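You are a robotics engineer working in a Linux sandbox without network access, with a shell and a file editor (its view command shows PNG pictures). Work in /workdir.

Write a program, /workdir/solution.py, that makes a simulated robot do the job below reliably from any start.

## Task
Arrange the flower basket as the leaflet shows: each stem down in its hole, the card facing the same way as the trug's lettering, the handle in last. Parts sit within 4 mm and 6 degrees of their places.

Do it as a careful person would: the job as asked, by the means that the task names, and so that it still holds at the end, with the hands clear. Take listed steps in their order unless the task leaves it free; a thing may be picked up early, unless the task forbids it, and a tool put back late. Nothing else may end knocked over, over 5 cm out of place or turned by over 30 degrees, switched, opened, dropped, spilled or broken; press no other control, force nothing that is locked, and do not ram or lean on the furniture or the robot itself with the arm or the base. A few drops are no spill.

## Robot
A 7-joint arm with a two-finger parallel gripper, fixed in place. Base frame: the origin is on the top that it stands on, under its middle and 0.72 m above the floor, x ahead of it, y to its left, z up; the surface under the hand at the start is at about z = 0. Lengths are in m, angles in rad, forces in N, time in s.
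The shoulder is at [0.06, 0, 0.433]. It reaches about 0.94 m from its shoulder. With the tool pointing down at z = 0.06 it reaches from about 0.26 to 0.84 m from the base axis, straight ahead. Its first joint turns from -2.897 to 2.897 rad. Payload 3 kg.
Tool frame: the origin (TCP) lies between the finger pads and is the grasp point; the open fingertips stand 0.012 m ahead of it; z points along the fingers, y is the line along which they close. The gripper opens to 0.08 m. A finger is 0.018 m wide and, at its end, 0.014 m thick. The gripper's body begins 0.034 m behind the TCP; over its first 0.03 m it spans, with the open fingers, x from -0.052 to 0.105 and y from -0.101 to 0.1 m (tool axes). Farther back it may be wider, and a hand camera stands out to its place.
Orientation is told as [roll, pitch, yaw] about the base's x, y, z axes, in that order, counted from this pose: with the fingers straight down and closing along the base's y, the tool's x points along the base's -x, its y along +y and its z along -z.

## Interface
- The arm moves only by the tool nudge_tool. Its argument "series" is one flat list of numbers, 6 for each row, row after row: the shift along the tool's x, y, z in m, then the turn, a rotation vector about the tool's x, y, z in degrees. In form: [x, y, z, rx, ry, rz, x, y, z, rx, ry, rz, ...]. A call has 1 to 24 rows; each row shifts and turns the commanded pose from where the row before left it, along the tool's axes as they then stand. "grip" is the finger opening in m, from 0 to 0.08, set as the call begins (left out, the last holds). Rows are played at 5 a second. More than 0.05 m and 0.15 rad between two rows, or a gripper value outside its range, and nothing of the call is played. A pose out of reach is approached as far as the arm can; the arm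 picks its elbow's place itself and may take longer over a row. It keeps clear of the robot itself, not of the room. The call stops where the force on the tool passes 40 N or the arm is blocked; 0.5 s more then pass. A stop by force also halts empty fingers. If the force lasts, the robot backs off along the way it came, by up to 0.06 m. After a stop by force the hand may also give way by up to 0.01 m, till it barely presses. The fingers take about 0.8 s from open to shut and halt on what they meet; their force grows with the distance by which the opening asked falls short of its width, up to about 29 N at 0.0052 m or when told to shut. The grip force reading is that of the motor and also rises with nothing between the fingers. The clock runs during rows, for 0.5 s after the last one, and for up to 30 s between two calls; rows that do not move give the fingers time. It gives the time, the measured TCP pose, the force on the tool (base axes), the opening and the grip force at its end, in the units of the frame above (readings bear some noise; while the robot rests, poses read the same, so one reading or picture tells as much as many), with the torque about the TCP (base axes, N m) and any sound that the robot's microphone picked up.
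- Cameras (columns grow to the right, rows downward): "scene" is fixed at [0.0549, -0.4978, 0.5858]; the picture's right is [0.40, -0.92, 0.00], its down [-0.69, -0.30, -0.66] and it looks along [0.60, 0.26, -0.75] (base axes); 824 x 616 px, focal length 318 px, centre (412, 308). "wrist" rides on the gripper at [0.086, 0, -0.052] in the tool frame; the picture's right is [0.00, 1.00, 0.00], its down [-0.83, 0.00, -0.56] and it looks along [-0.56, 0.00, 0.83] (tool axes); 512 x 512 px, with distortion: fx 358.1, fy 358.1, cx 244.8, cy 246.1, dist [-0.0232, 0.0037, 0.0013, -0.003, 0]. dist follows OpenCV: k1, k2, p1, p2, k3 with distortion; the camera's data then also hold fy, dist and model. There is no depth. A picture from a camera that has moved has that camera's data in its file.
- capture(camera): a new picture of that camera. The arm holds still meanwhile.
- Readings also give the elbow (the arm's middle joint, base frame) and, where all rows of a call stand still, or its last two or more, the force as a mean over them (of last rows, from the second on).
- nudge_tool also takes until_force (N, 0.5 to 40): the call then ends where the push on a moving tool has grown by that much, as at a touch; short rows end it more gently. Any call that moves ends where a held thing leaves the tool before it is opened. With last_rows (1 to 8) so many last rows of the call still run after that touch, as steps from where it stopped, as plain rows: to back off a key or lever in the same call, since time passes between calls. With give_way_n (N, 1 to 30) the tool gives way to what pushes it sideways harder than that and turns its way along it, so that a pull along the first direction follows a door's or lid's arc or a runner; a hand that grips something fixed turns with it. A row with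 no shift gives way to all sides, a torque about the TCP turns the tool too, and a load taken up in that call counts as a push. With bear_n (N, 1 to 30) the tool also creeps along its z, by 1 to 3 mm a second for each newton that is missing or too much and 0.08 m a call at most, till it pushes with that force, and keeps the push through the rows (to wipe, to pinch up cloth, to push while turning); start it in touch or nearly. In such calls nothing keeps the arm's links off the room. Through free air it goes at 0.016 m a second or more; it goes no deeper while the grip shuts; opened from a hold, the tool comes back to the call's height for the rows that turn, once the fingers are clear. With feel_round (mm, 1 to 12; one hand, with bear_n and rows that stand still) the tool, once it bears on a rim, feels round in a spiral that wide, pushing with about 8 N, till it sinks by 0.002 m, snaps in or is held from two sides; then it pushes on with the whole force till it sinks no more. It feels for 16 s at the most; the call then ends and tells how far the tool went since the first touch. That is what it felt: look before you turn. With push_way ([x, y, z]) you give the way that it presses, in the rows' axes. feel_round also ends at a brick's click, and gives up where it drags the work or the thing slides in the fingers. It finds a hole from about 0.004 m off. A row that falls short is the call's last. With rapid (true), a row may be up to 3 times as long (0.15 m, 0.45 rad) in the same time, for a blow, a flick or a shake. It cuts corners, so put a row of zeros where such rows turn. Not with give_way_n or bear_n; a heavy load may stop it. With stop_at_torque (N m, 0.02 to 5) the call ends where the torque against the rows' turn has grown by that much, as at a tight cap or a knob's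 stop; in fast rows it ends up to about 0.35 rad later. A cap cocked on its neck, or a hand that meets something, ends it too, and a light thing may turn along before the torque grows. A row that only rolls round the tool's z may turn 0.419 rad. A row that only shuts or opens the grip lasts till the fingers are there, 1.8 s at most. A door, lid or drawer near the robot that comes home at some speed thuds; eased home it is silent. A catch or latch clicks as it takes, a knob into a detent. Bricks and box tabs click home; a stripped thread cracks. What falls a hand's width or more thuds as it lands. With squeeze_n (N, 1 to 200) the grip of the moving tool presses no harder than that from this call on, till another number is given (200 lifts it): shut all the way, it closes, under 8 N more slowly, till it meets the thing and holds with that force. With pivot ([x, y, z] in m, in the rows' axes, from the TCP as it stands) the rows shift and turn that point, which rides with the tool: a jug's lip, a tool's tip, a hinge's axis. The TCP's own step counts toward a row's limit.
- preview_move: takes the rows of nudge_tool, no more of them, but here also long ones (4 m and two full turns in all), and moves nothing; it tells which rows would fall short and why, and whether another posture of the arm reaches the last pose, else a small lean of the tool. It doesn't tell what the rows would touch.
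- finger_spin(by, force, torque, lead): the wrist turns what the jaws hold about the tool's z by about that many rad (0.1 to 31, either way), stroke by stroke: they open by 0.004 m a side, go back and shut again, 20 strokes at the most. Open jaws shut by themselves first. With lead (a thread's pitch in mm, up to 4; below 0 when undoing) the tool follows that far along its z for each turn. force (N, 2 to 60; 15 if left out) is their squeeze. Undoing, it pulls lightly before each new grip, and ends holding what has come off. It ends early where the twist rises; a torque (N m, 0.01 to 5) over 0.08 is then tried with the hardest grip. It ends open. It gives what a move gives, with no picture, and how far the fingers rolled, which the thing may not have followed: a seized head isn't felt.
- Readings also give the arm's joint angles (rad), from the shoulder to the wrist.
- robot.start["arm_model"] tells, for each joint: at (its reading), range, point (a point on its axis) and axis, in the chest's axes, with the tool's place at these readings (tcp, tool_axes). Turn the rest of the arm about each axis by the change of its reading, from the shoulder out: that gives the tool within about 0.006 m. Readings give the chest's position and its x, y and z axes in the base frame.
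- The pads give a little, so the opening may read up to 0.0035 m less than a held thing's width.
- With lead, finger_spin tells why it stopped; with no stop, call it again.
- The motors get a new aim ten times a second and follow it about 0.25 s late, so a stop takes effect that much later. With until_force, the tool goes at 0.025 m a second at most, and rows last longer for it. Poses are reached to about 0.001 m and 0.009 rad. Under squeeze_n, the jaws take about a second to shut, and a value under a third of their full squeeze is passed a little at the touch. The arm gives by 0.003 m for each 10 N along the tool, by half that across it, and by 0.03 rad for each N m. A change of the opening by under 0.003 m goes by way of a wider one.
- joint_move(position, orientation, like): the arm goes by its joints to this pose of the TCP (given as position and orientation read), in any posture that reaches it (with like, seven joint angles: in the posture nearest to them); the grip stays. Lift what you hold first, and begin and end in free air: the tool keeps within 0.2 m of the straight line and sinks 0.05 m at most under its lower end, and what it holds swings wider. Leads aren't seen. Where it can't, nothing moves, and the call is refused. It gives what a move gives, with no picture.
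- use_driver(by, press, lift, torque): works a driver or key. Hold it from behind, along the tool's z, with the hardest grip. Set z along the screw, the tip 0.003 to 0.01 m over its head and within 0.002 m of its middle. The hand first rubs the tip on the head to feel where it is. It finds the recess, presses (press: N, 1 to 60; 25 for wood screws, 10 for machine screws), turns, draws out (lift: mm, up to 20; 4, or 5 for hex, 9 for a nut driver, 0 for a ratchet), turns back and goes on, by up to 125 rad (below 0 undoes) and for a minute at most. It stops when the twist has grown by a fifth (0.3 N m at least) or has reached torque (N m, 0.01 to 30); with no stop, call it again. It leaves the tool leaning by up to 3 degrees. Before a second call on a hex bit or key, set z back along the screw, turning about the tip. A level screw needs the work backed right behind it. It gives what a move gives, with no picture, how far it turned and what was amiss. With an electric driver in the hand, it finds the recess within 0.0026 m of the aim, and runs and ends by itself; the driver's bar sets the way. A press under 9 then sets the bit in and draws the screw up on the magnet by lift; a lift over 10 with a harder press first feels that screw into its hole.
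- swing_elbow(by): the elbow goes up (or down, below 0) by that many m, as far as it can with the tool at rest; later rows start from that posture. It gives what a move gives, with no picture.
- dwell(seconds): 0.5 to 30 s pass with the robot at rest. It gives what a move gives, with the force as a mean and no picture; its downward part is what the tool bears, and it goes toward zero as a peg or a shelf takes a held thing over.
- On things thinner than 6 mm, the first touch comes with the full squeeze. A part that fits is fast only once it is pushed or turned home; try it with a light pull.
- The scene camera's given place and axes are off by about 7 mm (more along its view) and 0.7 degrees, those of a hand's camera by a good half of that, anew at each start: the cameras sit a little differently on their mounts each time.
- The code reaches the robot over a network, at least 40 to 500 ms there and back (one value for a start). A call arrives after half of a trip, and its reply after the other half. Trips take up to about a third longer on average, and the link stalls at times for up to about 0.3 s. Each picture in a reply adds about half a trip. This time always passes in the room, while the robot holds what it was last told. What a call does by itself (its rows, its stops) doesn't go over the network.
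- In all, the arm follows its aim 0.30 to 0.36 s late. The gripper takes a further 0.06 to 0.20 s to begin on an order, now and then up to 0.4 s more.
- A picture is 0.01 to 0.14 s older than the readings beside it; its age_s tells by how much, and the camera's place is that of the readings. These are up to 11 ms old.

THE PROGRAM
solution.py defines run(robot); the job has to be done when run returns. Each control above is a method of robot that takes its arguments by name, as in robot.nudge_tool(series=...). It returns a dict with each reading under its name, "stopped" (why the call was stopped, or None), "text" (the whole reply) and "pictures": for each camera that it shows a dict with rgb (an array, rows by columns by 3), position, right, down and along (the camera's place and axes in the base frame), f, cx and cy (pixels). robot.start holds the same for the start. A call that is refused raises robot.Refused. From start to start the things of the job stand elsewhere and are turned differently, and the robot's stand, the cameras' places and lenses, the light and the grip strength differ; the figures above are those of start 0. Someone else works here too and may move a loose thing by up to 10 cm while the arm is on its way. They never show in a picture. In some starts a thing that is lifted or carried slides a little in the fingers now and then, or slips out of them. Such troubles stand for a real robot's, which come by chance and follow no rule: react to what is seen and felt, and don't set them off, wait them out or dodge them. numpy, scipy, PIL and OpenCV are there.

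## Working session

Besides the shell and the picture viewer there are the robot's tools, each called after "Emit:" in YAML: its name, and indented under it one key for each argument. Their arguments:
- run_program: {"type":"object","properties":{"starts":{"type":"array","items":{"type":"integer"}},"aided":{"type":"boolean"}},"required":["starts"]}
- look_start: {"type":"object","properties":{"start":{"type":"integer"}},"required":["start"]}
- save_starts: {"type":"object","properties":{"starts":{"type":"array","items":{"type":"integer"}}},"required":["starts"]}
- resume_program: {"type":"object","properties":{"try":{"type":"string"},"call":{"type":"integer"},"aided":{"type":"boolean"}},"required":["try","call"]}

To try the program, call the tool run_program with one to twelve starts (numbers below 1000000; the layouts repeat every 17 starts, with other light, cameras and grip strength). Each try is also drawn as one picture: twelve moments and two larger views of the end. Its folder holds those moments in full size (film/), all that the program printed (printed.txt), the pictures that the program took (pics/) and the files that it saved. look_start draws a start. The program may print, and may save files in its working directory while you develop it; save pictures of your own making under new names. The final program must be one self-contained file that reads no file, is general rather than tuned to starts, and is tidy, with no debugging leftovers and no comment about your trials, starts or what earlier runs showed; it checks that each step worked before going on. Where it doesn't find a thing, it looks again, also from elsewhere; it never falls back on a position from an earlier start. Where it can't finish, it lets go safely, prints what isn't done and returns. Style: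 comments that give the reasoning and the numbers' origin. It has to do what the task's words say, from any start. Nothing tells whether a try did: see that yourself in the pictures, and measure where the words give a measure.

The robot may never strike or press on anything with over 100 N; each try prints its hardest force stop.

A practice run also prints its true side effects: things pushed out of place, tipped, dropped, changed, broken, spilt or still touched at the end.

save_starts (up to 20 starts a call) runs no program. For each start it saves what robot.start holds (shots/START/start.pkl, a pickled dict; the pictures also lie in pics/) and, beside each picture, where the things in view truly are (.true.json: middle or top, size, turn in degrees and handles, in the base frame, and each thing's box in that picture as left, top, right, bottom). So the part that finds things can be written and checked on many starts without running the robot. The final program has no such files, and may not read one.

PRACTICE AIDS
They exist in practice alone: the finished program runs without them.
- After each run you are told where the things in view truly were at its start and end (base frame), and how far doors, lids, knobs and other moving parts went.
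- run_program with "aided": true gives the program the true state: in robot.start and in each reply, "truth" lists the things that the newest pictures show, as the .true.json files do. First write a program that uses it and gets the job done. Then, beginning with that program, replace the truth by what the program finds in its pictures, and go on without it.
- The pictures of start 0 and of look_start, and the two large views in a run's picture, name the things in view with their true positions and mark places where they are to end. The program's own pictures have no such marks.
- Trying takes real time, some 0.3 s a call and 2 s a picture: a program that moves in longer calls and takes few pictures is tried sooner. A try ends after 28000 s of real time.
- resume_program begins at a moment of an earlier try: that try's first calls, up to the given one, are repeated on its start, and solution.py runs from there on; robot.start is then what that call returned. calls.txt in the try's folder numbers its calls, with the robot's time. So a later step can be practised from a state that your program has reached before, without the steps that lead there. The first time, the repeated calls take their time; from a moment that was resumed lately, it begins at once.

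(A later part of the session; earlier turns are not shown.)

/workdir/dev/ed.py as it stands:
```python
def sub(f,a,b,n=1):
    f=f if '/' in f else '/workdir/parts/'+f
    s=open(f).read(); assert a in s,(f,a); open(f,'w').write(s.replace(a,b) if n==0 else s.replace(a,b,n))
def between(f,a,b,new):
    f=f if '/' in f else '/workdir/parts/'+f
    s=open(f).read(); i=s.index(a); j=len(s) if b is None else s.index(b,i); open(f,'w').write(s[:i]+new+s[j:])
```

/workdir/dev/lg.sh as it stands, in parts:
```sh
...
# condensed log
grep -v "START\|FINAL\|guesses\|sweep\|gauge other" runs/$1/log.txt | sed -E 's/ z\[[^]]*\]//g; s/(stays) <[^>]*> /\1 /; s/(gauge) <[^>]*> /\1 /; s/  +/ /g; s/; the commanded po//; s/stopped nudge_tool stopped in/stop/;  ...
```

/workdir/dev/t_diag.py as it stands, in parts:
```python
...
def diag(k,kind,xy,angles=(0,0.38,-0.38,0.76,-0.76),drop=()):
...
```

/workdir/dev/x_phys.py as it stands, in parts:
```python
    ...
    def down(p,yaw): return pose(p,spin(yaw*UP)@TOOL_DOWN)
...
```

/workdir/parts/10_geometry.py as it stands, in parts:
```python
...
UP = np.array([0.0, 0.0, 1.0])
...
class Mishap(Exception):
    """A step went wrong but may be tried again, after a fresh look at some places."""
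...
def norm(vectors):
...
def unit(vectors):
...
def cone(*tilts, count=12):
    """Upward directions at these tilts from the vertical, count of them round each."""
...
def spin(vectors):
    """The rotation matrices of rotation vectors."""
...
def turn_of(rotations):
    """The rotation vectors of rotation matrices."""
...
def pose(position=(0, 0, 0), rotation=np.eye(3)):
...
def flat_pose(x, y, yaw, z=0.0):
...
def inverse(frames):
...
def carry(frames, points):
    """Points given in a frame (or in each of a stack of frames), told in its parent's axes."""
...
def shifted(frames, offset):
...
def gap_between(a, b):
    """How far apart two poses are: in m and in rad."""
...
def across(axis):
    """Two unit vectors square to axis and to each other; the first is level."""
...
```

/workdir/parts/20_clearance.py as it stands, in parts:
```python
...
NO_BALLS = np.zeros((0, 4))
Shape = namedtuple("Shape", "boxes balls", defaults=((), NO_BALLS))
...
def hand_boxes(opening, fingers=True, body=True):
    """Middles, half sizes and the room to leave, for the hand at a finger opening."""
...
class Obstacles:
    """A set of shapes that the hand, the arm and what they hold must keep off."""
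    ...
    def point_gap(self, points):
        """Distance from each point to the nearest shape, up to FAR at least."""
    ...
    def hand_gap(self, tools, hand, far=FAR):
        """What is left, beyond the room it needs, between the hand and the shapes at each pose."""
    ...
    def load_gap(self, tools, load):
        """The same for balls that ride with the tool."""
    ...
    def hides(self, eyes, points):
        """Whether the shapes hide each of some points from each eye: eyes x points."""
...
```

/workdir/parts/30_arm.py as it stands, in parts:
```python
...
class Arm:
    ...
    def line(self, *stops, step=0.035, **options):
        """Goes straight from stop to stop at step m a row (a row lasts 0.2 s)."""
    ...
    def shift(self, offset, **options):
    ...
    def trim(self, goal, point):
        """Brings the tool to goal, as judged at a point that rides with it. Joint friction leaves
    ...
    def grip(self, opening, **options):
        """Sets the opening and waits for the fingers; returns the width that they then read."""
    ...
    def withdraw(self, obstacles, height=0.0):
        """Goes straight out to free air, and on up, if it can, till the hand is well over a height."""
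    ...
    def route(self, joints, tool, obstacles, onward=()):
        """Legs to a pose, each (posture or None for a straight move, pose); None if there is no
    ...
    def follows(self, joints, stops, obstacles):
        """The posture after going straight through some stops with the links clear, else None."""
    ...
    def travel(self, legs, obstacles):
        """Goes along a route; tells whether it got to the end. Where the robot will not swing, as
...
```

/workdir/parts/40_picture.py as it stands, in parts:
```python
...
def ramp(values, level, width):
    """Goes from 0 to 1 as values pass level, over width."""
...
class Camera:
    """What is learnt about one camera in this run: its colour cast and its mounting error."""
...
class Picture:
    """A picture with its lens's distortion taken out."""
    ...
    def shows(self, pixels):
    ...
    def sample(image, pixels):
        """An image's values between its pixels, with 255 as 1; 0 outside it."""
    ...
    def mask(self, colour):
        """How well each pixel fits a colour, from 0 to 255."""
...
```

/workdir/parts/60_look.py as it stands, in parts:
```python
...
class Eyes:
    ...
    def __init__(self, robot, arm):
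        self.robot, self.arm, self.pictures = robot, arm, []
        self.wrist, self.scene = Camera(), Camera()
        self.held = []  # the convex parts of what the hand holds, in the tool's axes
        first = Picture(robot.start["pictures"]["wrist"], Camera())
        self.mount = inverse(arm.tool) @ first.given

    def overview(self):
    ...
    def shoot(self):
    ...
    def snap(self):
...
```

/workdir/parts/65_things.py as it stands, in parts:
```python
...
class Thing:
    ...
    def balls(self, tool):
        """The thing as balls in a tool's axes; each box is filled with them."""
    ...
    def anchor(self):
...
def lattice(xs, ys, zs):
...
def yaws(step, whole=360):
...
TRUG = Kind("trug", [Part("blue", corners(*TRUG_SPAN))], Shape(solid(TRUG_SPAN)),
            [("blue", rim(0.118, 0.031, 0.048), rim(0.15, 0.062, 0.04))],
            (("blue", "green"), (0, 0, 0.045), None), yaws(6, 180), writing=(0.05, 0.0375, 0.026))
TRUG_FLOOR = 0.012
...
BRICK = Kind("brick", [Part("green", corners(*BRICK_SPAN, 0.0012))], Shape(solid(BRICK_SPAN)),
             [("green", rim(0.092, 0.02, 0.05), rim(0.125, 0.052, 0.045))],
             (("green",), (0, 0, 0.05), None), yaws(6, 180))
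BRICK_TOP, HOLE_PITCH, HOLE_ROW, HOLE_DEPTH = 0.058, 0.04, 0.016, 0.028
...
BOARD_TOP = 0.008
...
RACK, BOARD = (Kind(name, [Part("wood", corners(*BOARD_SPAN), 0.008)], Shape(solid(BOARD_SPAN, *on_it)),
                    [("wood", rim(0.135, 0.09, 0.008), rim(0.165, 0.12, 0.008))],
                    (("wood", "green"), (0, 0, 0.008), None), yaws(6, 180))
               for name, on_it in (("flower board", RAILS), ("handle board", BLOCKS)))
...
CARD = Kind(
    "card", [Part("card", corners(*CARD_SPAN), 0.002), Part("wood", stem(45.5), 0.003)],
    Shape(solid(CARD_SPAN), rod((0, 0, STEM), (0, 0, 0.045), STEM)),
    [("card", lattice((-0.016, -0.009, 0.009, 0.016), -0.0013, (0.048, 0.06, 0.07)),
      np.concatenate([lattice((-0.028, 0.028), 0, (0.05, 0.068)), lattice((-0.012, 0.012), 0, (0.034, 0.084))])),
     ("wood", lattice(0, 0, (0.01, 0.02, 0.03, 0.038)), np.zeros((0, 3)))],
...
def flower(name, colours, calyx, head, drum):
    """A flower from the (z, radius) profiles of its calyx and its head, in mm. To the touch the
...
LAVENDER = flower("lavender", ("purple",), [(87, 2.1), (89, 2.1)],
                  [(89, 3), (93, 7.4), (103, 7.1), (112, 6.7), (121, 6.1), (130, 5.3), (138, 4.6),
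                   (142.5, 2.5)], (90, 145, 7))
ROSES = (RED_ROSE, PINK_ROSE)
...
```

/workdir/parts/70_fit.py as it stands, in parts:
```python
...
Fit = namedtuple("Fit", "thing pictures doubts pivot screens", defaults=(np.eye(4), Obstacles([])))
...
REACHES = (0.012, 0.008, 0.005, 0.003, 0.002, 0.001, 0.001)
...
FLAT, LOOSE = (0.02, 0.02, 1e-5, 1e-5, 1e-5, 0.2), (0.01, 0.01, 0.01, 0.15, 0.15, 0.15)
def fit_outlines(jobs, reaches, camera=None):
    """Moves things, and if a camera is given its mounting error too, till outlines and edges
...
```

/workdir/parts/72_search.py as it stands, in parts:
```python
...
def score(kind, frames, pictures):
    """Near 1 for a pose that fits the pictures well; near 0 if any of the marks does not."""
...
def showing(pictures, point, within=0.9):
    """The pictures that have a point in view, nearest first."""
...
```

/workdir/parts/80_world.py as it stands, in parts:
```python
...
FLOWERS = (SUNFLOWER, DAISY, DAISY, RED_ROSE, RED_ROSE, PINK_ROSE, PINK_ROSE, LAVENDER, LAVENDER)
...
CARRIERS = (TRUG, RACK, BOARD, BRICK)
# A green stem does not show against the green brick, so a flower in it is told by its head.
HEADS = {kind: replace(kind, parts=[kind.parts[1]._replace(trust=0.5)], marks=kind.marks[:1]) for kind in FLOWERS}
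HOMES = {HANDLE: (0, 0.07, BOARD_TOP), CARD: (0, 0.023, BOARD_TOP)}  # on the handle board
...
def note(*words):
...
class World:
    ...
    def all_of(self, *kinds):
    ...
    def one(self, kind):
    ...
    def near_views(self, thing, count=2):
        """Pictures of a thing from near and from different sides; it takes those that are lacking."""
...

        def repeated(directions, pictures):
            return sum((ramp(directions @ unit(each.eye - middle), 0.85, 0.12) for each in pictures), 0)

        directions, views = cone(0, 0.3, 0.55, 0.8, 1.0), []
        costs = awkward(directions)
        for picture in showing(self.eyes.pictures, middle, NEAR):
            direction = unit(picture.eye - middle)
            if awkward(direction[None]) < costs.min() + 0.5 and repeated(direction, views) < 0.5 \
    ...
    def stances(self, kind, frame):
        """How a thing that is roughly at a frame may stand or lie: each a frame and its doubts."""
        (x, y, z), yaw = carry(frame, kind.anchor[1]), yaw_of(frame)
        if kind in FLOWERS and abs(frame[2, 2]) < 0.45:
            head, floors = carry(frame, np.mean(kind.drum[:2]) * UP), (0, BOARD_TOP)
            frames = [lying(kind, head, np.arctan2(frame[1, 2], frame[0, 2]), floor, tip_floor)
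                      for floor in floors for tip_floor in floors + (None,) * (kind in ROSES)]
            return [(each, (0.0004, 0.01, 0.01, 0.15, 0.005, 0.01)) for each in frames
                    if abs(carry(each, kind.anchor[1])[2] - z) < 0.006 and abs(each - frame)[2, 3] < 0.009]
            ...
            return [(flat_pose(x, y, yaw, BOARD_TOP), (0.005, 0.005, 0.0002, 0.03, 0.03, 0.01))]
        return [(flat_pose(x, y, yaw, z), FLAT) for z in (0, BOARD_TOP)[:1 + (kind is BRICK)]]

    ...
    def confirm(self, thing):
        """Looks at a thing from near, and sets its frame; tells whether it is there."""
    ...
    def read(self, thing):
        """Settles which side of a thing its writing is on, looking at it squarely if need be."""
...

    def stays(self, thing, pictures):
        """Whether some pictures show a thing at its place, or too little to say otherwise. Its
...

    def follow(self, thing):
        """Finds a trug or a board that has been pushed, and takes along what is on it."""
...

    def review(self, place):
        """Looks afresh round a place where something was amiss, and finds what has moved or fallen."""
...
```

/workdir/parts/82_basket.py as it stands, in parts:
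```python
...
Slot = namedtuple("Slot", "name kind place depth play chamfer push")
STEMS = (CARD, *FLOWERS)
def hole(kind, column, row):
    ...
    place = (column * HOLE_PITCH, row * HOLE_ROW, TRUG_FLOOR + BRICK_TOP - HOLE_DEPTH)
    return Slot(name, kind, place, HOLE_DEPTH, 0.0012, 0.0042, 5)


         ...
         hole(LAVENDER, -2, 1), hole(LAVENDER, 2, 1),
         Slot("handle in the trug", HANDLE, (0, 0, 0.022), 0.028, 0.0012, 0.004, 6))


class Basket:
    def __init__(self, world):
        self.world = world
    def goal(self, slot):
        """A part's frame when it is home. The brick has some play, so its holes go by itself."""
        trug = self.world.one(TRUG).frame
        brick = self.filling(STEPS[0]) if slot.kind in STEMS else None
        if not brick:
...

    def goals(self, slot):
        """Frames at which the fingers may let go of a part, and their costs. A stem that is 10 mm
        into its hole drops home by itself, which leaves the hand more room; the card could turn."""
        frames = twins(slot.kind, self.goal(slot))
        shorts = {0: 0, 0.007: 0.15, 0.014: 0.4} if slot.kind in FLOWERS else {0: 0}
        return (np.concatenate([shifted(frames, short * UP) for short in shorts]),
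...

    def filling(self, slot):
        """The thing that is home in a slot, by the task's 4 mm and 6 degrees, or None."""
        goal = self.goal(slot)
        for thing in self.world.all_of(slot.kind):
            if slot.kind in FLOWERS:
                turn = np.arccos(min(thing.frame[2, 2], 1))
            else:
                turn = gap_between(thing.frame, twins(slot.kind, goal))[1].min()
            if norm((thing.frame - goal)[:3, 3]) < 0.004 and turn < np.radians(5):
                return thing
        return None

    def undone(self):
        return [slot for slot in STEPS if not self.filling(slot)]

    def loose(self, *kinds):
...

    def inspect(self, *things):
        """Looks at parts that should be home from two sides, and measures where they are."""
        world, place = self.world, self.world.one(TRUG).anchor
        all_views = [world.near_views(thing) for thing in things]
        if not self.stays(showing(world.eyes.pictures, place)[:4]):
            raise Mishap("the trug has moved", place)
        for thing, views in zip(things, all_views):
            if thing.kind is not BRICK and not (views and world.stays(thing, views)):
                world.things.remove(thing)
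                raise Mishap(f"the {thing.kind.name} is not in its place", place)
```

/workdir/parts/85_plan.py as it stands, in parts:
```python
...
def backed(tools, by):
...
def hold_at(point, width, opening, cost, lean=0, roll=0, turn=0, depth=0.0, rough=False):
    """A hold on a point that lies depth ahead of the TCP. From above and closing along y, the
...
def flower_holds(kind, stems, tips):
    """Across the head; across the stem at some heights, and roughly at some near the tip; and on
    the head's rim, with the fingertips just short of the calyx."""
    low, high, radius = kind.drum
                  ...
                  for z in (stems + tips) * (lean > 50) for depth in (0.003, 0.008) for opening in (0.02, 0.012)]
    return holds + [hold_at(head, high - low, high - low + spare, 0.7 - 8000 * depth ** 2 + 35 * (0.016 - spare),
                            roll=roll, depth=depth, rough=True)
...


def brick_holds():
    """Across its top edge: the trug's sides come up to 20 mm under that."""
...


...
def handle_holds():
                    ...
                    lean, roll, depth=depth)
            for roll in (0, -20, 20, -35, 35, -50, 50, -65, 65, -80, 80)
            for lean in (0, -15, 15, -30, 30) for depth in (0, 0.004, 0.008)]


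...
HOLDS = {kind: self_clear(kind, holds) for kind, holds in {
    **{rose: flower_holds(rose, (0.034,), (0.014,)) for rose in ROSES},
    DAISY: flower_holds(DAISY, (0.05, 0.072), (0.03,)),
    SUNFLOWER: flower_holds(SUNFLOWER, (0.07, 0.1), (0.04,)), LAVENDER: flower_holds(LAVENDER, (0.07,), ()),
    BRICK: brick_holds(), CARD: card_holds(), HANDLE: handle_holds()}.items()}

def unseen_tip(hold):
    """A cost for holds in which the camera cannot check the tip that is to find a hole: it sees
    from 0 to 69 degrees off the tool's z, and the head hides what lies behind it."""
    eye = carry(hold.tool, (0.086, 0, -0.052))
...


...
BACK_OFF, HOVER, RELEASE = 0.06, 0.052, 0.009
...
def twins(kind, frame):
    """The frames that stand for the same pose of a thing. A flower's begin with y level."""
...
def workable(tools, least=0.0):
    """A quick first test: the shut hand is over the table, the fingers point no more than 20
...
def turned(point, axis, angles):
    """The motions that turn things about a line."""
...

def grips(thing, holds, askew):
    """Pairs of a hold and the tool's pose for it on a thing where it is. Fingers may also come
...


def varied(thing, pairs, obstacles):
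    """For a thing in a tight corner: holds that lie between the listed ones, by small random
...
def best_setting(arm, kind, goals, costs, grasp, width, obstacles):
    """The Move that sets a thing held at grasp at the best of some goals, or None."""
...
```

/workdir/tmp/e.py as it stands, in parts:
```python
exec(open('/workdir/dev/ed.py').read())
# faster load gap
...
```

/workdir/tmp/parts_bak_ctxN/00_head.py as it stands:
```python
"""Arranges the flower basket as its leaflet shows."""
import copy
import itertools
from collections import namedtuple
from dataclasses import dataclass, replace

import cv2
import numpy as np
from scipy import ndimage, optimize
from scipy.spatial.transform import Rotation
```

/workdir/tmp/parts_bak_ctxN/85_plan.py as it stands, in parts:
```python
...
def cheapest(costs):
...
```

```bash
cd /workdir; export OMP_NUM_THREADS=1
cat > parts/88_gauge.py <<'E'


# ---------------------------------------------------------------------------------------------
# Gauging: how a thing sits in the fingers. The pads leave it free to slide in their plane and to
# turn about the line between them. The pivot is the gripped point with the tool's axes.
# ---------------------------------------------------------------------------------------------


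def gauge_rigid(thing, pivot, picture, fingers):
    """The frame of a held brick, card or handle; its present one if the picture does not tell."""

    def fitted(start, doubts):
        seen = Thing(thing.kind, start)
        match, = fit_outlines([Fit(seen, [picture], doubts, pivot, fingers)], REACHES[2:])
        return match.found + 0.5 * score(thing.kind, seen.frame, [picture]), match.found, seen.frame

    best = fitted(thing.frame, (0.001, 0.0005, 0.001, 0.03, 0.03, 0.03))
    if best[1] < 0.5:
        slides = lattice(np.linspace(-0.012, 0.012, 7), 0, np.linspace(-0.012, 0.012, 7))
        turns = np.linspace(-0.8, 0.8, 65)
        trials = pose(slides[:, None], spin(turns[:, None] * (0, 1, 0))).reshape(-1, 4, 4)
        frames = thing.frame @ pivot @ trials @ inverse(pivot)
        unlikely = (8 * norm(slides)[:, None] + 0.1 * np.abs(turns)).ravel()
        other = fitted(frames[(score(thing.kind, frames, [picture]) - unlikely).argmax()],
                       (0.003, 0.0005, 0.003, 0.04, 0.08, 0.04))
        note("gauge other", best[:2], other[:2])
        best = other if other[0] > best[0] + 0.3 else best
    note("gauge rigid", best[0], best[1])
    return best[2] if best[1] > 0.25 else thing.frame


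def stem_ends(flower, side, picture):
    """Looks along a flower's stem for its tip and its neck. Yields those that show, each as a point
    in the flower's frame, the picture's row that it is at, and how many rows that may be off."""
    stalk, head = flower.kind.parts[:2]
    zs = np.arange(-0.05, 0.14, 0.00025)
    across_it = np.linspace(-0.003, 0.003, 13)[:, None] * side
    pixels = picture.pixels(carry(flower.frame, zs[:, None] * UP)[:, None] + across_it)
    # Glints wash out the stem's colour, but it stays greener than what is on both sides of it.
    red, green, blue = np.log(ndimage.uniform_filter(picture.sample(picture.rgb, pixels), (7, 2, 1)) + 0.02).T
    tint, greens = green - (red + blue) / 2, picture.sample(picture.mask("green"), pixels)
    thin = ramp(tint[6] - np.maximum(tint[1], tint[12]), 0.045, 0.05)
    thick = np.maximum(greens[:, [2, 10]].mean(1), picture.sample(picture.mask(head.colour), pixels[:, 6]))
    shown = picture.shows(pixels[:, 6])
    off_green = shown & (greens[:, [0, 12]].max(1) < 0.5)
    # Blur puts the tip 0.6 mm farther out, and the round calyx the neck as much farther in.
    for z, signs, clear, length, within, doubt in (
            (-0.0006, thin, off_green, 32, 0.05, 2),
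            (stalk.points[:, 2].max() + 0.0006, thick, shown, 16, 0.012, 4)):
        rise = ndimage.correlate1d(signs, np.repeat([-1, 0, 1], (length, 1, length)) / length)
        rise *= ndimage.minimum_filter1d(clear, length) * np.sqrt(np.maximum(1 - ((zs - z) / within) ** 2, 0))
        note("stem end", z, 1000 * (zs[rise.argmax()] - z), rise.max())
        if rise.max() > 0.55:
            yield z * UP, pixels[rise.argmax(), 6, 1], doubt


def gauge_flower(flower, pivot, picture, fingers):
    """The frame of a held flower. In the shut fingers it looks pressed to 55 % of its width. Its
    outline tells how it lies between them, and the ends of its stem how it has slid and turned."""
    flatten = pivot @ np.diag([1, 0.55, 1, 1]) @ inverse(pivot)
    parts = [part._replace(points=carry(flatten, part.points)) for part in flower.kind.parts]
    seen = Thing(replace(flower.kind, parts=parts), flower.frame)
    fit_outlines([Fit(seen, [picture], (1e-5, 0.0005, 1e-5, 0.03, 1e-5, 0.03), pivot, fingers)], REACHES[2:])
    slides, turns, _ = lattice(np.arange(-0.008, 0.0081, 0.0004), np.arange(-0.5, 0.5, 0.002), 0).T
    trials = pose(slides[:, None] * pivot[2, :3], spin(turns[:, None] * (0, 1, 0)))
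    frames = seen.frame @ pivot @ trials @ inverse(pivot)
    # The squeeze pushes a head up to 3 mm along its stem; turns are rare, but may be large.
    costs = 2 * np.log1p((slides / 0.003) ** 2) + 1.5 * np.log1p((turns / 0.015) ** 2)
    for point, row, doubt in stem_ends(seen, seen.frame[:3, :3] @ pivot[:3, 1], picture):
        costs += ((picture.pixels(carry(frames, point))[:, 1] - row) / doubt) ** 2 / 2
    return frames[costs.argmin()]
E
python3 - <<'E'
exec(open('/workdir/dev/ed.py').read())
# --- eyes
sub('60_look.py','''        first = Picture(robot.start["pictures"]["wrist"], Camera())
        self.mount = inverse(arm.tool) @ first.given
''','''        self.first = Picture(robot.start["pictures"]["wrist"], Camera())
        self.mount = inverse(arm.tool) @ self.first.given

    def in_view(self, tool, points):
        """The share of some points that the hand's camera would have in view at a pose."""
        moved = carry(self.first.given @ inverse(tool @ self.mount), points)
        return self.first.shows(self.first.pixels(moved)).mean()
''')
# --- world
f='80_world.py'
between(f,"# A green stem does not show","HOMES =","")
sub(f,'''        def repeated(directions, pictures):
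            return sum((ramp(directions @ unit(each.eye - middle), 0.85, 0.12) for each in pictures), 0)
''','''        def repeated(directions, pictures):
            """A stem's slant shows only in views from different sides of it."""
            axis = thing.frame[:3, 2] * (thing.kind in FLOWERS)
            off_axis = np.eye(3) - 0.7 * np.outer(axis, axis)
            return sum((ramp(unit(directions @ off_axis) @ unit(off_axis @ (each.eye - middle)), 0.85, 0.12)
                        for each in pictures), 0)
''')
sub(f,'''        return [(flat_pose(x, y, yaw, z), FLAT) for z in (0, BOARD_TOP)[:1 + (kind is BRICK)]]''',
'''        return [(flat_pose(x, y, yaw, z), FLAT) for z in (0, BOARD_TOP, TRUG_FLOOR)]''')
between(f,"    def stays(self, thing, pictures):","    def follow(self",'''    def in_trug(self, thing):
        x, y, z = carry(inverse(self.one(TRUG).frame), thing.frame[:3, 3])
        return thing.upright and abs(x) < 0.1 and abs(y) < 0.03 and 0.005 < z < 0.06

    def present(self, thing, pictures):
        """Whether a thing's colour is at its place, as far as some pictures show that."""
        points, screens = carry(thing.frame, thing.kind.marks[0][1]), self.screens(thing)
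        fits = []
        for picture in pictures:
            pixels = picture.pixels(points)
            pixels = pixels[picture.shows(pixels) & ~screens.hides(picture.eye[None], points)[0]]
            fits += list(sum(picture.sample(picture.mask(colour), pixels) for colour in thing.kind.anchor[0]))
        note("present", thing, len(fits), len(points), np.mean(fits or [0]))
        # A daisy's petals, the most open of all, cover about half of their ring.
        return len(fits) < len(points) / 2 or np.mean(fits) > 0.2

    def stays(self, thing, pictures):
        """Whether some pictures show a thing at its place, or too little to say otherwise. Its
        frame takes up a small change."""
        if thing.kind in FLOWERS and self.in_trug(thing):
            return self.present(thing, pictures)  # its green stem does not show against the brick
        if thing.kind in CARRIERS:
            doubts, pivot = (0.001, 0.001, 1e-5, 1e-5, 1e-5, 0.015), np.eye(4)
        elif thing.upright:  # in a hole it can only lean and turn
            doubts, pivot = (0.0005, 0.0005, 0.0005, 0.02, 0.02, 0.05), np.eye(4)
        else:
            doubts = (0.002, 0.002, 0.0005, 0.01, 0.01, 0.04)
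            pivot = inverse(thing.frame) @ pose(thing.anchor)
        seen = Thing(thing.kind, thing.frame)
        match, = fit_outlines([Fit(seen, pictures, doubts, pivot, self.screens(thing))], REACHES[2:])
        change = norm(seen.points - thing.points).max()
        note("stays", thing, seen, len(pictures), *match, change)
        if match.found > 0.4 and change < 0.008:
            self.move(thing, seen.frame)
            return True
        # In the full basket an outline is hard to follow, and little can move there.
        return match.in_view < 0.15 or self.in_trug(thing) and self.present(thing, pictures)

''')
# --- basket
f='82_basket.py'
sub(f,'''    return Slot(name, kind, place, HOLE_DEPTH, 0.0012, 0.0042, 5)''',
'''    # A soft head gives way in the fingers, so that its stem slides in from farther off.
    return Slot(name, kind, place, HOLE_DEPTH, 0.0012 if kind is CARD else 0.0025, 0.0042, 5)''')
sub(f,'''0.028, 0.0012, 0.004, 6))
''','''0.028, 0.0012, 0.004, 6))
# The blocks on the handle board, where the card and the handle can stand to be taken anew.
STANDS = {kind: Slot(f"{kind.name} in its block", kind, place, HOLE_DEPTH, 0.0012, 0.004, 5)
          for kind, place in HOMES.items()}
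''')
sub(f,'''        trug = self.world.one(TRUG).frame
        brick =''','''        if slot in STANDS.values():
            return self.world.one(BOARD).frame @ pose(slot.place)
        trug = self.world.one(TRUG).frame
        brick =''')
sub(f,'''        frames = twins(slot.kind, self.goal(slot))
        shorts''','''        goal = self.goal(slot)
        frames = goal @ pose(rotation=yaws(15)) if slot is STANDS[CARD] else twins(slot.kind, goal)
        shorts''')
between(f,"    def filling(self","    def undone(",'''    def filling(self, slot):
        """The thing that is home in a slot, or None. The task allows 4 mm and 6 degrees. A flower
        is judged by its head: in its hole it leans by 4 degrees at most, or 10 mm."""
        goal = self.goal(slot)
        for thing in self.world.all_of(slot.kind):
            if slot.kind in FLOWERS:
                home = thing.upright and norm((thing.anchor - Thing(slot.kind, goal).anchor) * (0.5, 0.5, 1)) < 0.006
            else:
                length, angle = gap_between(thing.frame, twins(slot.kind, goal))
                home = length[0] < 0.004 and angle.min() < np.radians(5.5)
            if home:
                return thing
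        return None

''')
between(f,"    def inspect(self",None,'''    def inspect(self, *things):
        """Looks at parts that have been set in, and measures those that have a way to face."""
        world, place = self.world, self.world.one(TRUG).anchor
        all_views = [world.near_views(thing, 1 if thing.kind in FLOWERS else 2) for thing in things]
        if not self.stays(showing(world.eyes.pictures, place)[:4]):
            raise Mishap("the trug is no longer where it was", place)
        for thing, views in zip(things, all_views):
            if not world.stays(thing, views):
                world.things.remove(thing)
                raise Mishap(f"the {thing.kind.name} is not in its place", thing.anchor)
''')
# --- plan
f='85_plan.py'
sub(f,'''    the head's rim, with the fingertips just short of the calyx."""''','''    the head's rim, with the fingertips just short of the calyx. A rose's round rim slips easily."""''')
between(f,"    return holds + [hold_at(head, high - low","def brick_holds",'''    depth, cost = max(0.0195, radius - 0.001), 2.2 if kind in ROSES else 1.6
    return holds + [hold_at(head, high - low, high - low + spare, cost - 8000 * depth ** 2 + 35 * (0.016 - spare),
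                            roll=roll, depth=depth, rough=True)
                    for roll in (90, -90) for spare in (0.016, 0.008) if kind is not LAVENDER]


''')
sub(f,"-65, 65, -80, 80)","-65, 65, -80, 80, -90, 90)")
sub(f,'''

def unseen_tip(hold):''','''# A card that lies flat is too thin to aim at: the fingers stop over its edges and feel for the table.
OVER_FLAT_CARD = [hold_at((0, -0.0013, 0.063), 0.04, 0.054, 0.03 * (90 - lean) - 6000 * depth ** 2, side * lean,
                          turn=turn, depth=depth)
                  for turn in (90, 270) for lean in (90, 75) for side in (1, -1) for depth in (0.014, 0.017)]


def lies_flat(thing):
    return thing.kind is CARD and abs(thing.frame[2, 1]) > 0.95


def unseen_tip(hold):''')
between(f,"def grips(thing","def varied(",'''def grips(thing, rough):
    """Pairs of a hold and the tool's pose for it on a thing where it is, with or without the rough
    ones. Fingers may also come askew, by up to 45 degrees and with a wider opening, at the card's
    faces or, roughly, at a flower that lies. They swing a thin thing into line as they shut."""
    frames, found, is_flower = twins(thing.kind, thing.frame), [], thing.kind in FLOWERS
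    for hold in OVER_FLAT_CARD if lies_flat(thing) else HOLDS[thing.kind]:
        if hold.rough and not rough:
            continue
        point, thin = carry(thing.frame, hold.point), hold.width < 0.015 and hold.width < 2.1 * radius_of(thing)
        askew = rough and not thing.upright and hold.opening - hold.width < 0.01 if is_flower \\
            else thing.kind is CARD and thin
        for angle in (0, 0.38, -0.38, 0.76, -0.76)[:5 if askew else 1]:
            wider = (0.022 if hold.width < 0.025 else 0.008) * np.tan(abs(angle))
            own = hold._replace(opening=round(hold.opening + wider, 3), cost=hold.cost + 1.5 * abs(angle))
            tools = turned(point, UP, angle) @ frames @ hold.tool
            for frame, tool in zip(*(each[workable(tools, -0.004)] for each in (frames, tools))):
                found.append((own if thin or not angle else own._replace(tool=inverse(frame) @ tool, rough=True), tool))
    return found


'''.replace(" and hold.width < 2.1 * radius_of(thing)",""))
E
cat > parts/90_hand.py <<'E'


# ---------------------------------------------------------------------------------------------
# The hand: picking up, setting in and laying down.
# ---------------------------------------------------------------------------------------------

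TOUCH = 4  # N: well over the force reading's noise of 1 N, and harmless to foam and wire


class Feeler:
    """Works out where a hole is from the heights at which a tip lands round it: on the chamfer it
    lands the deeper the nearer it is. Offsets are along and across the way in which a held thing
    can slide between the pads; the camera measures that way to 2.5 mm, the other to 1 mm."""

    STEP = 0.0004

    def __init__(self, slot):
        self.slot = slot
        self.x, self.y, self.z = np.meshgrid(*(np.arange(-count, count + 1) * self.STEP for count in (25, 12, 15)),
                                             indexing="ij")
        self.odds = (1 + ((self.x / 0.0025) ** 2 + (self.y / 0.001) ** 2 + (self.z / 0.002) ** 2) / 4) ** -3

    def best(self):
        """The offset at which the tip is most likely to go in."""
        odds = ndimage.gaussian_filter(self.odds.sum(2), 0.6 * self.slot.play / self.STEP, mode="constant")
        at = np.unravel_index(odds.argmax(), odds.shape)
        return np.array([self.x[at][0], self.y[at][0]])

    def landed(self, offset, depth):
        off = np.hypot(self.x - offset[0], self.y - offset[1])
        misfit = (np.maximum(self.slot.chamfer - off, 0) + self.z - depth) / 0.0005
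        self.odds *= (0.03 + ramp(off, self.slot.play, 0.001)) * (1 + misfit ** 2 / 4) ** -2.5


class Hand:
    """Handles one thing at a time, and raises a Mishap where a step is not as it should be."""

    def __init__(self, arm, eyes, world):
        self.arm, self.eyes, self.world = arm, eyes, world
        self.hold = self.grasp = None  # grasp: the tool's pose in the held thing's frame
        self.gripped = 0.0             # the width that the fingers read when they took it
        self.doubted = np.zeros(6)     # the two ends of the last thing that seemed to have moved

    def _carry(self, thing, grasp):
        self.world.held, self.grasp = thing, grasp
        own = inverse(grasp) if thing else None
        self.arm.load = Thing(thing.kind, own).balls(np.eye(4)) if thing else NO_BALLS
        self.eyes.held = [carry(own, part.points) for part in thing.kind.parts] if thing else []

    def keep(self):
        """Makes sure that the held thing is still between the fingers."""
        if self.world.held and self.arm.width < 0.3 * self.gripped:
            name = self.world.held.kind.name
            self._carry(None, None)
            raise Mishap(f"the {name} slipped out", self.arm.tool[:3, 3])

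    def _go(self, joints, stops):
        """Goes to the first of some stops, in a posture from which the arm can follow the rest."""
        for _ in range(3):
            legs = self.arm.route(joints, stops[0], self.world.obstacles(), stops[1:])
            arrived = legs is not None and self.arm.travel(legs, self.world.obstacles())
            self.keep()
            if arrived:
                return
            self.arm.withdraw(self.world.obstacles(), 0.2)
            self.keep()
        raise Mishap("the arm found no way")

    # -- Picking up ----------------------------------------------------------------------------

    def _check(self, thing):
        """Makes sure that a thing has not been moved. One picture may mislead, so it is overruled
        if a search has since found the thing at the same place again."""
        ends = np.append(thing.frame[:3, 3], thing.anchor)
        if not self.world.stays(thing, [self.eyes.snap()]) and norm(ends - self.doubted) > 0.005:
            self.doubted = ends
            self.world.things.remove(thing)
            raise Mishap(f"the {thing.kind.name} is no longer where it was", thing.anchor)

    def pick(self, thing, hold, move):
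        arm, world, name = self.arm, self.world, thing.kind.name
        arm.withdraw(world.obstacles())
        arm.grip(hold.opening)
        self._go(move.joints, move.stops)
        planned = thing.frame
        self._check(thing)
        before, at, after = thing.frame @ inverse(planned) @ np.array(move.stops)
        self.eyes.pictures.clear()
        if arm.line(before, shifted(at, 0.2 * (before - at)[:3, 3]), step=0.005, rest=0, until_force=TOUCH):
            arm.line(at, step=0.0025, until_force=TOUCH)
        reached = gap_between(at, arm.tool)[0] < 0.004
        if reached and lies_flat(thing) and not arm.stopped:
            arm.shift(-0.01 * UP, step=0.0005, until_force=TOUCH)
        off = inverse(at) @ arm.tool
        note("reached", thing, np.round(1000 * off[:3, 3], 1), arm.force)
        # The pads give by up to 3.5 mm, and a chenille head squeezes to under half its width.
        if not reached or not 0.2 * hold.width < arm.grip(0) < hold.width + 0.003:
            note("no grip", arm.width)
            arm.grip(hold.opening)
            arm.line(before, step=0.01)
            world.things.remove(thing)
            raise Mishap(f"the fingers did not get the {name}", thing.anchor)
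        note("gripped", arm.width, hold.width)
        world.things.remove(thing)
        self.hold, self.gripped = hold, arm.width
        self._carry(thing, hold.tool @ pose(off[:3, 3] * (1, 0, 1)))  # the fingers centre it
        free = arm.line(shifted(arm.aim, (after - at)[:3, 3]), step=0.004, until_force=3 * TOUCH)
        self.keep()
        if not free:
            self.let_go(arm.tool @ inverse(self.grasp))
            raise Mishap(f"the {name} did not come free", thing.anchor)
        arm.withdraw(world.obstacles())
        self.keep()

    def _gauge(self):
        """Takes a picture, and measures in it how the held thing sits."""
        arm, picture = self.arm, self.eyes.shoot()
        thing = Thing(self.world.held.kind, arm.tool @ inverse(self.grasp))
        middles, halves, _ = hand_boxes(arm.width, body=False)
        fingers = Obstacles([Shape(list(zip(arm.tool @ pose(middles), halves)))])
        gauge = gauge_flower if thing.kind in FLOWERS else gauge_rigid
        pivot = pose(self.hold.point, self.grasp[:3, :3])
        frame = gauge(thing, pivot, picture, fingers)
        change = inverse(thing.frame @ pivot) @ frame @ pivot
        note("gauge", thing, Thing(thing.kind, frame), np.round(1000 * change[:3, 3], 1), np.round(np.degrees(turn_of(change[:3, :3])), 1), arm.width)
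        self._carry(self.world.held, inverse(frame) @ arm.tool)
        self.eyes.keep(picture)

    # -- Setting down --------------------------------------------------------------------------

    def let_go(self, frame):
        """Opens the fingers just enough, and draws them back; the thing is then taken to be at frame."""
        arm, thing = self.arm, self.world.held
        arm.grip(self.hold.width + RELEASE)
        self._carry(None, None)
        arm.line(backed(arm.aim, 0.04), step=0.008, until_force=2 * TOUCH)
        thing.frame = frame
        self.world.things.append(thing)
        self.eyes.pictures.clear()

    def _plan(self, goals, costs):
        move = best_setting(self.arm, self.world.held.kind, goals, costs, self.grasp, self.hold.width,
                            self.world.obstacles())
        if move is None:
            raise Mishap(f"there is no room to set the {self.world.held.kind.name} down as it is held")
        return move

    def _show(self, move):
        """Gauges the held thing close to where it is to go, with none of the other things behind
        its lower end and, if that can be, with the trug in view."""
        arm, hover, kind = self.arm, move.stops[0], self.world.held.kind
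        obstacles, screens = self.world.obstacles(), self.world.screens()
        offsets = np.concatenate([length * cone(0, 0.6, 1.1, count=8) for length in (0.04, 0.08, 0.13)])
        tools = shifted(hover, offsets)
        gaps = np.minimum(obstacles.hand_gap(tools, hand_boxes(arm.width)), obstacles.load_gap(tools, arm.load))
        costs = np.where(gaps > 0.008, 4 * norm(offsets) + 20 * np.maximum(0.03 - gaps, 0), np.inf)
        probes = lattice(0, 0, np.linspace(-0.015, 0.03, 10)) if kind in STEMS else kind.marks[-1][1]
        trug = carry(self.world.one(TRUG).frame, TRUG.marks[0][1])
        for index in np.flatnonzero(np.isfinite(costs)):
            points, eye = carry(tools[index] @ inverse(self.grasp), probes), carry(tools[index], self.eyes.mount[:3, 3])
            behind = points + np.geomspace(0.01, 0.5, 30)[:, None, None] * unit(points - eye)
            costs[index] += 3 * (screens.point_gap(behind).min(0) < 0.005).mean() \
                - (2 if kind is BRICK else 0.5) * self.eyes.in_view(tools[index], trug)
        for index in cheapest(costs)[:8]:
            joints = arm.follows(move.joints, [hover, tools[index]], obstacles)
            if joints is not None:
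                self._go(joints, [tools[index], *move.stops])
                break
        self.eyes.pictures.clear()
        self._gauge()

    def set_in(self, basket, slot):
        """Brings the held thing over a slot, feels it in, and lets go. If the basket seems to have
        moved, or the thing does not go in, it takes a closer look and tries again."""
        for attempt in range(3):
            if attempt:
                self.world.review(basket.goal(slot)[:3, 3])
                self.keep()
            self._show(self._plan(*basket.goals(slot)))
            move = self._plan(*basket.goals(slot))
            self._go(move.joints, move.stops)
            own = inverse(basket.goal(slot)) @ move.stops[1] @ inverse(self.grasp)
            self.eyes.snap()
            if (basket.stays(self.eyes.pictures) or attempt) and self._feel_in(slot, basket.goal(slot) @ own, own[2, 3]):
                return self.let_go(basket.goal(slot) @ shifted(own, -own[2, 3] * UP))
        raise Mishap(f"the {slot.kind.name} did not go into its place")

    def _feel_in(self, slot, goal, short):
        """Lowers the held thing to a goal that is short of home; tells whether it went in. Where
        it lands on the rim, it is lifted and tried where the hole is then likeliest."""
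        arm, feeler, tip = self.arm, Feeler(slot), inverse(self.grasp)[:3, 3]
        along, mouth = across(arm.tool[:3, 1])[0], goal[:3, 3] + (slot.depth - short) * UP
        axes = np.array([along, np.cross(UP, along), -UP])
        clear = 0.005
        for _ in range(6):
            above = shifted(goal @ self.grasp, feeler.best() @ axes[:2] + (slot.depth - short + clear) * UP)
            if arm.line(above, step=0.005, until_force=slot.push):
                arm.trim(above, tip)
                note("above", Thing(slot.kind, arm.tool @ inverse(self.grasp)))
                if arm.line(shifted(arm.aim, -(clear + 0.006) * UP), step=0.001, rest=0, until_force=slot.push):
                    arm.line(shifted(arm.aim, -(slot.depth - short - 0.006) * UP), step=0.002, until_force=slot.push)
            self.keep()
            *offset, depth = axes @ (carry(arm.tool, tip) - mouth)
            note("felt", Thing(slot.kind, arm.tool @ inverse(self.grasp)), np.round(1000 * np.array(offset), 1), "depth", 1000 * depth, "of", slot.depth - short, arm.force)
            # The chamfers end 4 mm down, and the height in the fingers is good to about 3 mm.
            if depth > (0.009 if slot.kind in STEMS else slot.depth - 0.008):
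                return True
            if depth < -0.008:
                break  # something else is in the way
            feeler.landed(offset, depth)
            clear = max(0.003, 0.003 - depth)
            arm.shift((clear + depth) * UP, step=0.005, rest=0)
        arm.shift(0.02 * UP, step=0.01)
        return False

    def put_down(self, goals, costs):
        """Sets the held thing on the table at the best of some goals, and finds how it came to rest."""
        arm, world, thing = self.arm, self.world, self.world.held
        move = self._plan(goals, costs)
        self._go(move.joints, move.stops)
        if arm.line(shifted(move.stops[1], 0.008 * UP), step=0.005, until_force=TOUCH):
            arm.line(move.stops[1], step=0.001, until_force=TOUCH)
        self.keep()
        self.let_go(move.stops[1] @ inverse(self.grasp))
        if not world.confirm(thing):
            world.things.remove(thing)
            raise Mishap(f"the {thing.kind.name} is not where it was put", thing.anchor)
E
```

```text
(no output)
```

```bash
cd /workdir && ls parts dev && wc -l parts/* && cat parts/00_head.py parts/10_geometry.py
```

```text
dev:
TR.pkl
base.py
cal.pkl
ed.py
fin.py
found.pkl
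lg.sh
lib.py
mk.sh
mkcache.py
mont.py
o1.py
o2.py
o3.py
t_cal.py
t_diag.py
t_dry.py
t_gauge.py
t_gauge2.py
t_gauge3.py
t_map.py
t_parts.py
t_plan.py
t_prof.py
t_route.py
t_search.py
t_table.py
x_cache.py
x_census.py
x_exp.py
x_log.py
x_phys.py
x_run.py
x_survey.py

parts:
00_head.py
10_geometry.py
20_clearance.py
30_arm.py
40_picture.py
50_table.py
60_look.py
65_things.py
70_fit.py
72_search.py
75_room.py
80_world.py
82_basket.py
85_plan.py
88_gauge.py
90_hand.py
95_job.py
    13 parts/00_head.py
   116 parts/10_geometry.py
   159 parts/20_clearance.py
   389 parts/30_arm.py
   116 parts/40_picture.py
    44 parts/50_table.py
    53 parts/60_look.py
   218 parts/65_things.py
   124 parts/70_fit.py
   146 parts/72_search.py
    47 parts/75_room.py
   375 parts/80_world.py
    97 parts/82_basket.py
   284 parts/85_plan.py
    71 parts/88_gauge.py
   227 parts/90_hand.py
   150 parts/95_job.py
  2629 total
"""Arranges the flower basket as its leaflet shows."""
import copy
import itertools
import warnings
from collections import Counter, namedtuple
from dataclasses import dataclass, replace

import cv2
import numpy as np
from scipy import ndimage
from scipy.spatial.distance import cdist
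from scipy.spatial.transform import Rotation


# ---------------------------------------------------------------------------------------------
# Geometry. Poses are 4 x 4 matrices; most helpers also take stacks of them.
# ---------------------------------------------------------------------------------------------

UP = np.array([0.0, 0.0, 1.0])
TOOL_DOWN = np.diag([-1.0, 1.0, -1.0])  # the tool's axes at roll = pitch = yaw = 0


class Trouble(Exception):
    """The job cannot go on; the message says why."""


class Mishap(Exception):
    """A step went wrong but may be tried again, after a fresh look at some places."""

    def __init__(self, message, *places):
        super().__init__(message)
        self.places = places


def norm(vectors):
    return np.sqrt(np.einsum("...i,...i", vectors, vectors))


def unit(vectors):
    vectors = np.asarray(vectors, float)
    return vectors / np.maximum(norm(vectors), 1e-12)[..., None]


def cheapest(costs):
    """The indices of the finite costs, lowest first."""
    return np.argsort(costs)[:np.isfinite(costs).sum()]


def heading(angle):
    """The level unit vector at this angle from the base's x."""
    return np.stack([np.cos(angle), np.sin(angle), np.zeros_like(angle, float)], -1)


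def cone(*tilts, count=12):
    """Upward directions at these tilts from the vertical, count of them round each."""
    round_about = heading(np.arange(count) * 2 * np.pi / count)
    return np.concatenate([np.cos(tilt) * UP + np.sin(tilt) * round_about if tilt else UP[None]
                           for tilt in tilts])


def spin(vectors):
    """The rotation matrices of rotation vectors."""
    vectors = np.asarray(vectors, float)
    return Rotation.from_rotvec(vectors.reshape(-1, 3)).as_matrix().reshape(*vectors.shape, 3)


def turn_of(rotations):
    """The rotation vectors of rotation matrices."""
    flat = Rotation.from_matrix(rotations.reshape(-1, 3, 3))
    return flat.as_rotvec().reshape(rotations.shape[:-1])


def pose(position=(0, 0, 0), rotation=np.eye(3)):
    position, rotation = np.asarray(position, float), np.asarray(rotation, float)
    result = np.zeros(np.broadcast_shapes(position.shape[:-1], rotation.shape[:-2]) + (4, 4))
    result[..., :3, :3], result[..., :3, 3], result[..., 3, 3] = rotation, position, 1
    return result


def flat_pose(x, y, yaw, z=0.0):
    return pose((x, y, z), spin(yaw * UP))


HALF_TURN = flat_pose(0, 0, np.pi)


def yaw_of(frame):
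    return np.arctan2(frame[1, 0], frame[0, 0])


def inverse(frames):
    back = np.swapaxes(frames[..., :3, :3], -1, -2)
    return pose(-(back @ frames[..., :3, 3:])[..., 0], back)


def carry(frames, points):
    """Points given in a frame (or in each of a stack of frames), told in its parent's axes."""
    points = np.asarray(points, float)
    if frames.ndim == 2 or points.ndim == 1:
        return np.einsum("...ij,...j->...i", frames[..., :3, :3], points) + frames[..., :3, 3]
    return points @ np.swapaxes(frames[..., :3, :3], -1, -2) + frames[..., None, :3, 3]


def shifted(frames, offset):
    return pose(frames[..., :3, 3] + offset, frames[..., :3, :3])


def gap_between(a, b):
    """How far apart two poses are: in m and in rad."""
    turn = turn_of(np.swapaxes(a[..., :3, :3], -1, -2) @ b[..., :3, :3])
    return norm(a[..., :3, 3] - b[..., :3, 3]), norm(turn)


def straight(start, end, step, turn):
    """Poses on the straight way to end, at most step and turn apart; start is left out."""
    length, angle = gap_between(start, end)
    count = int(max(1, np.ceil(length / step), np.ceil(angle / turn)))
    share = np.arange(1, count + 1)[:, None] / count
    whole = turn_of(start[:3, :3].T @ end[:3, :3])
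    return pose(start[:3, 3] + share * (end[:3, 3] - start[:3, 3]),
                start[:3, :3] @ spin(share * whole))


def across(axis):
    """Two unit vectors square to axis and to each other; the first is level."""
    level = np.cross(UP, axis)
    first = unit(level) if norm(level) > 1e-6 else np.array([0.0, 1.0, 0.0])
    return first, np.cross(axis, first)
```

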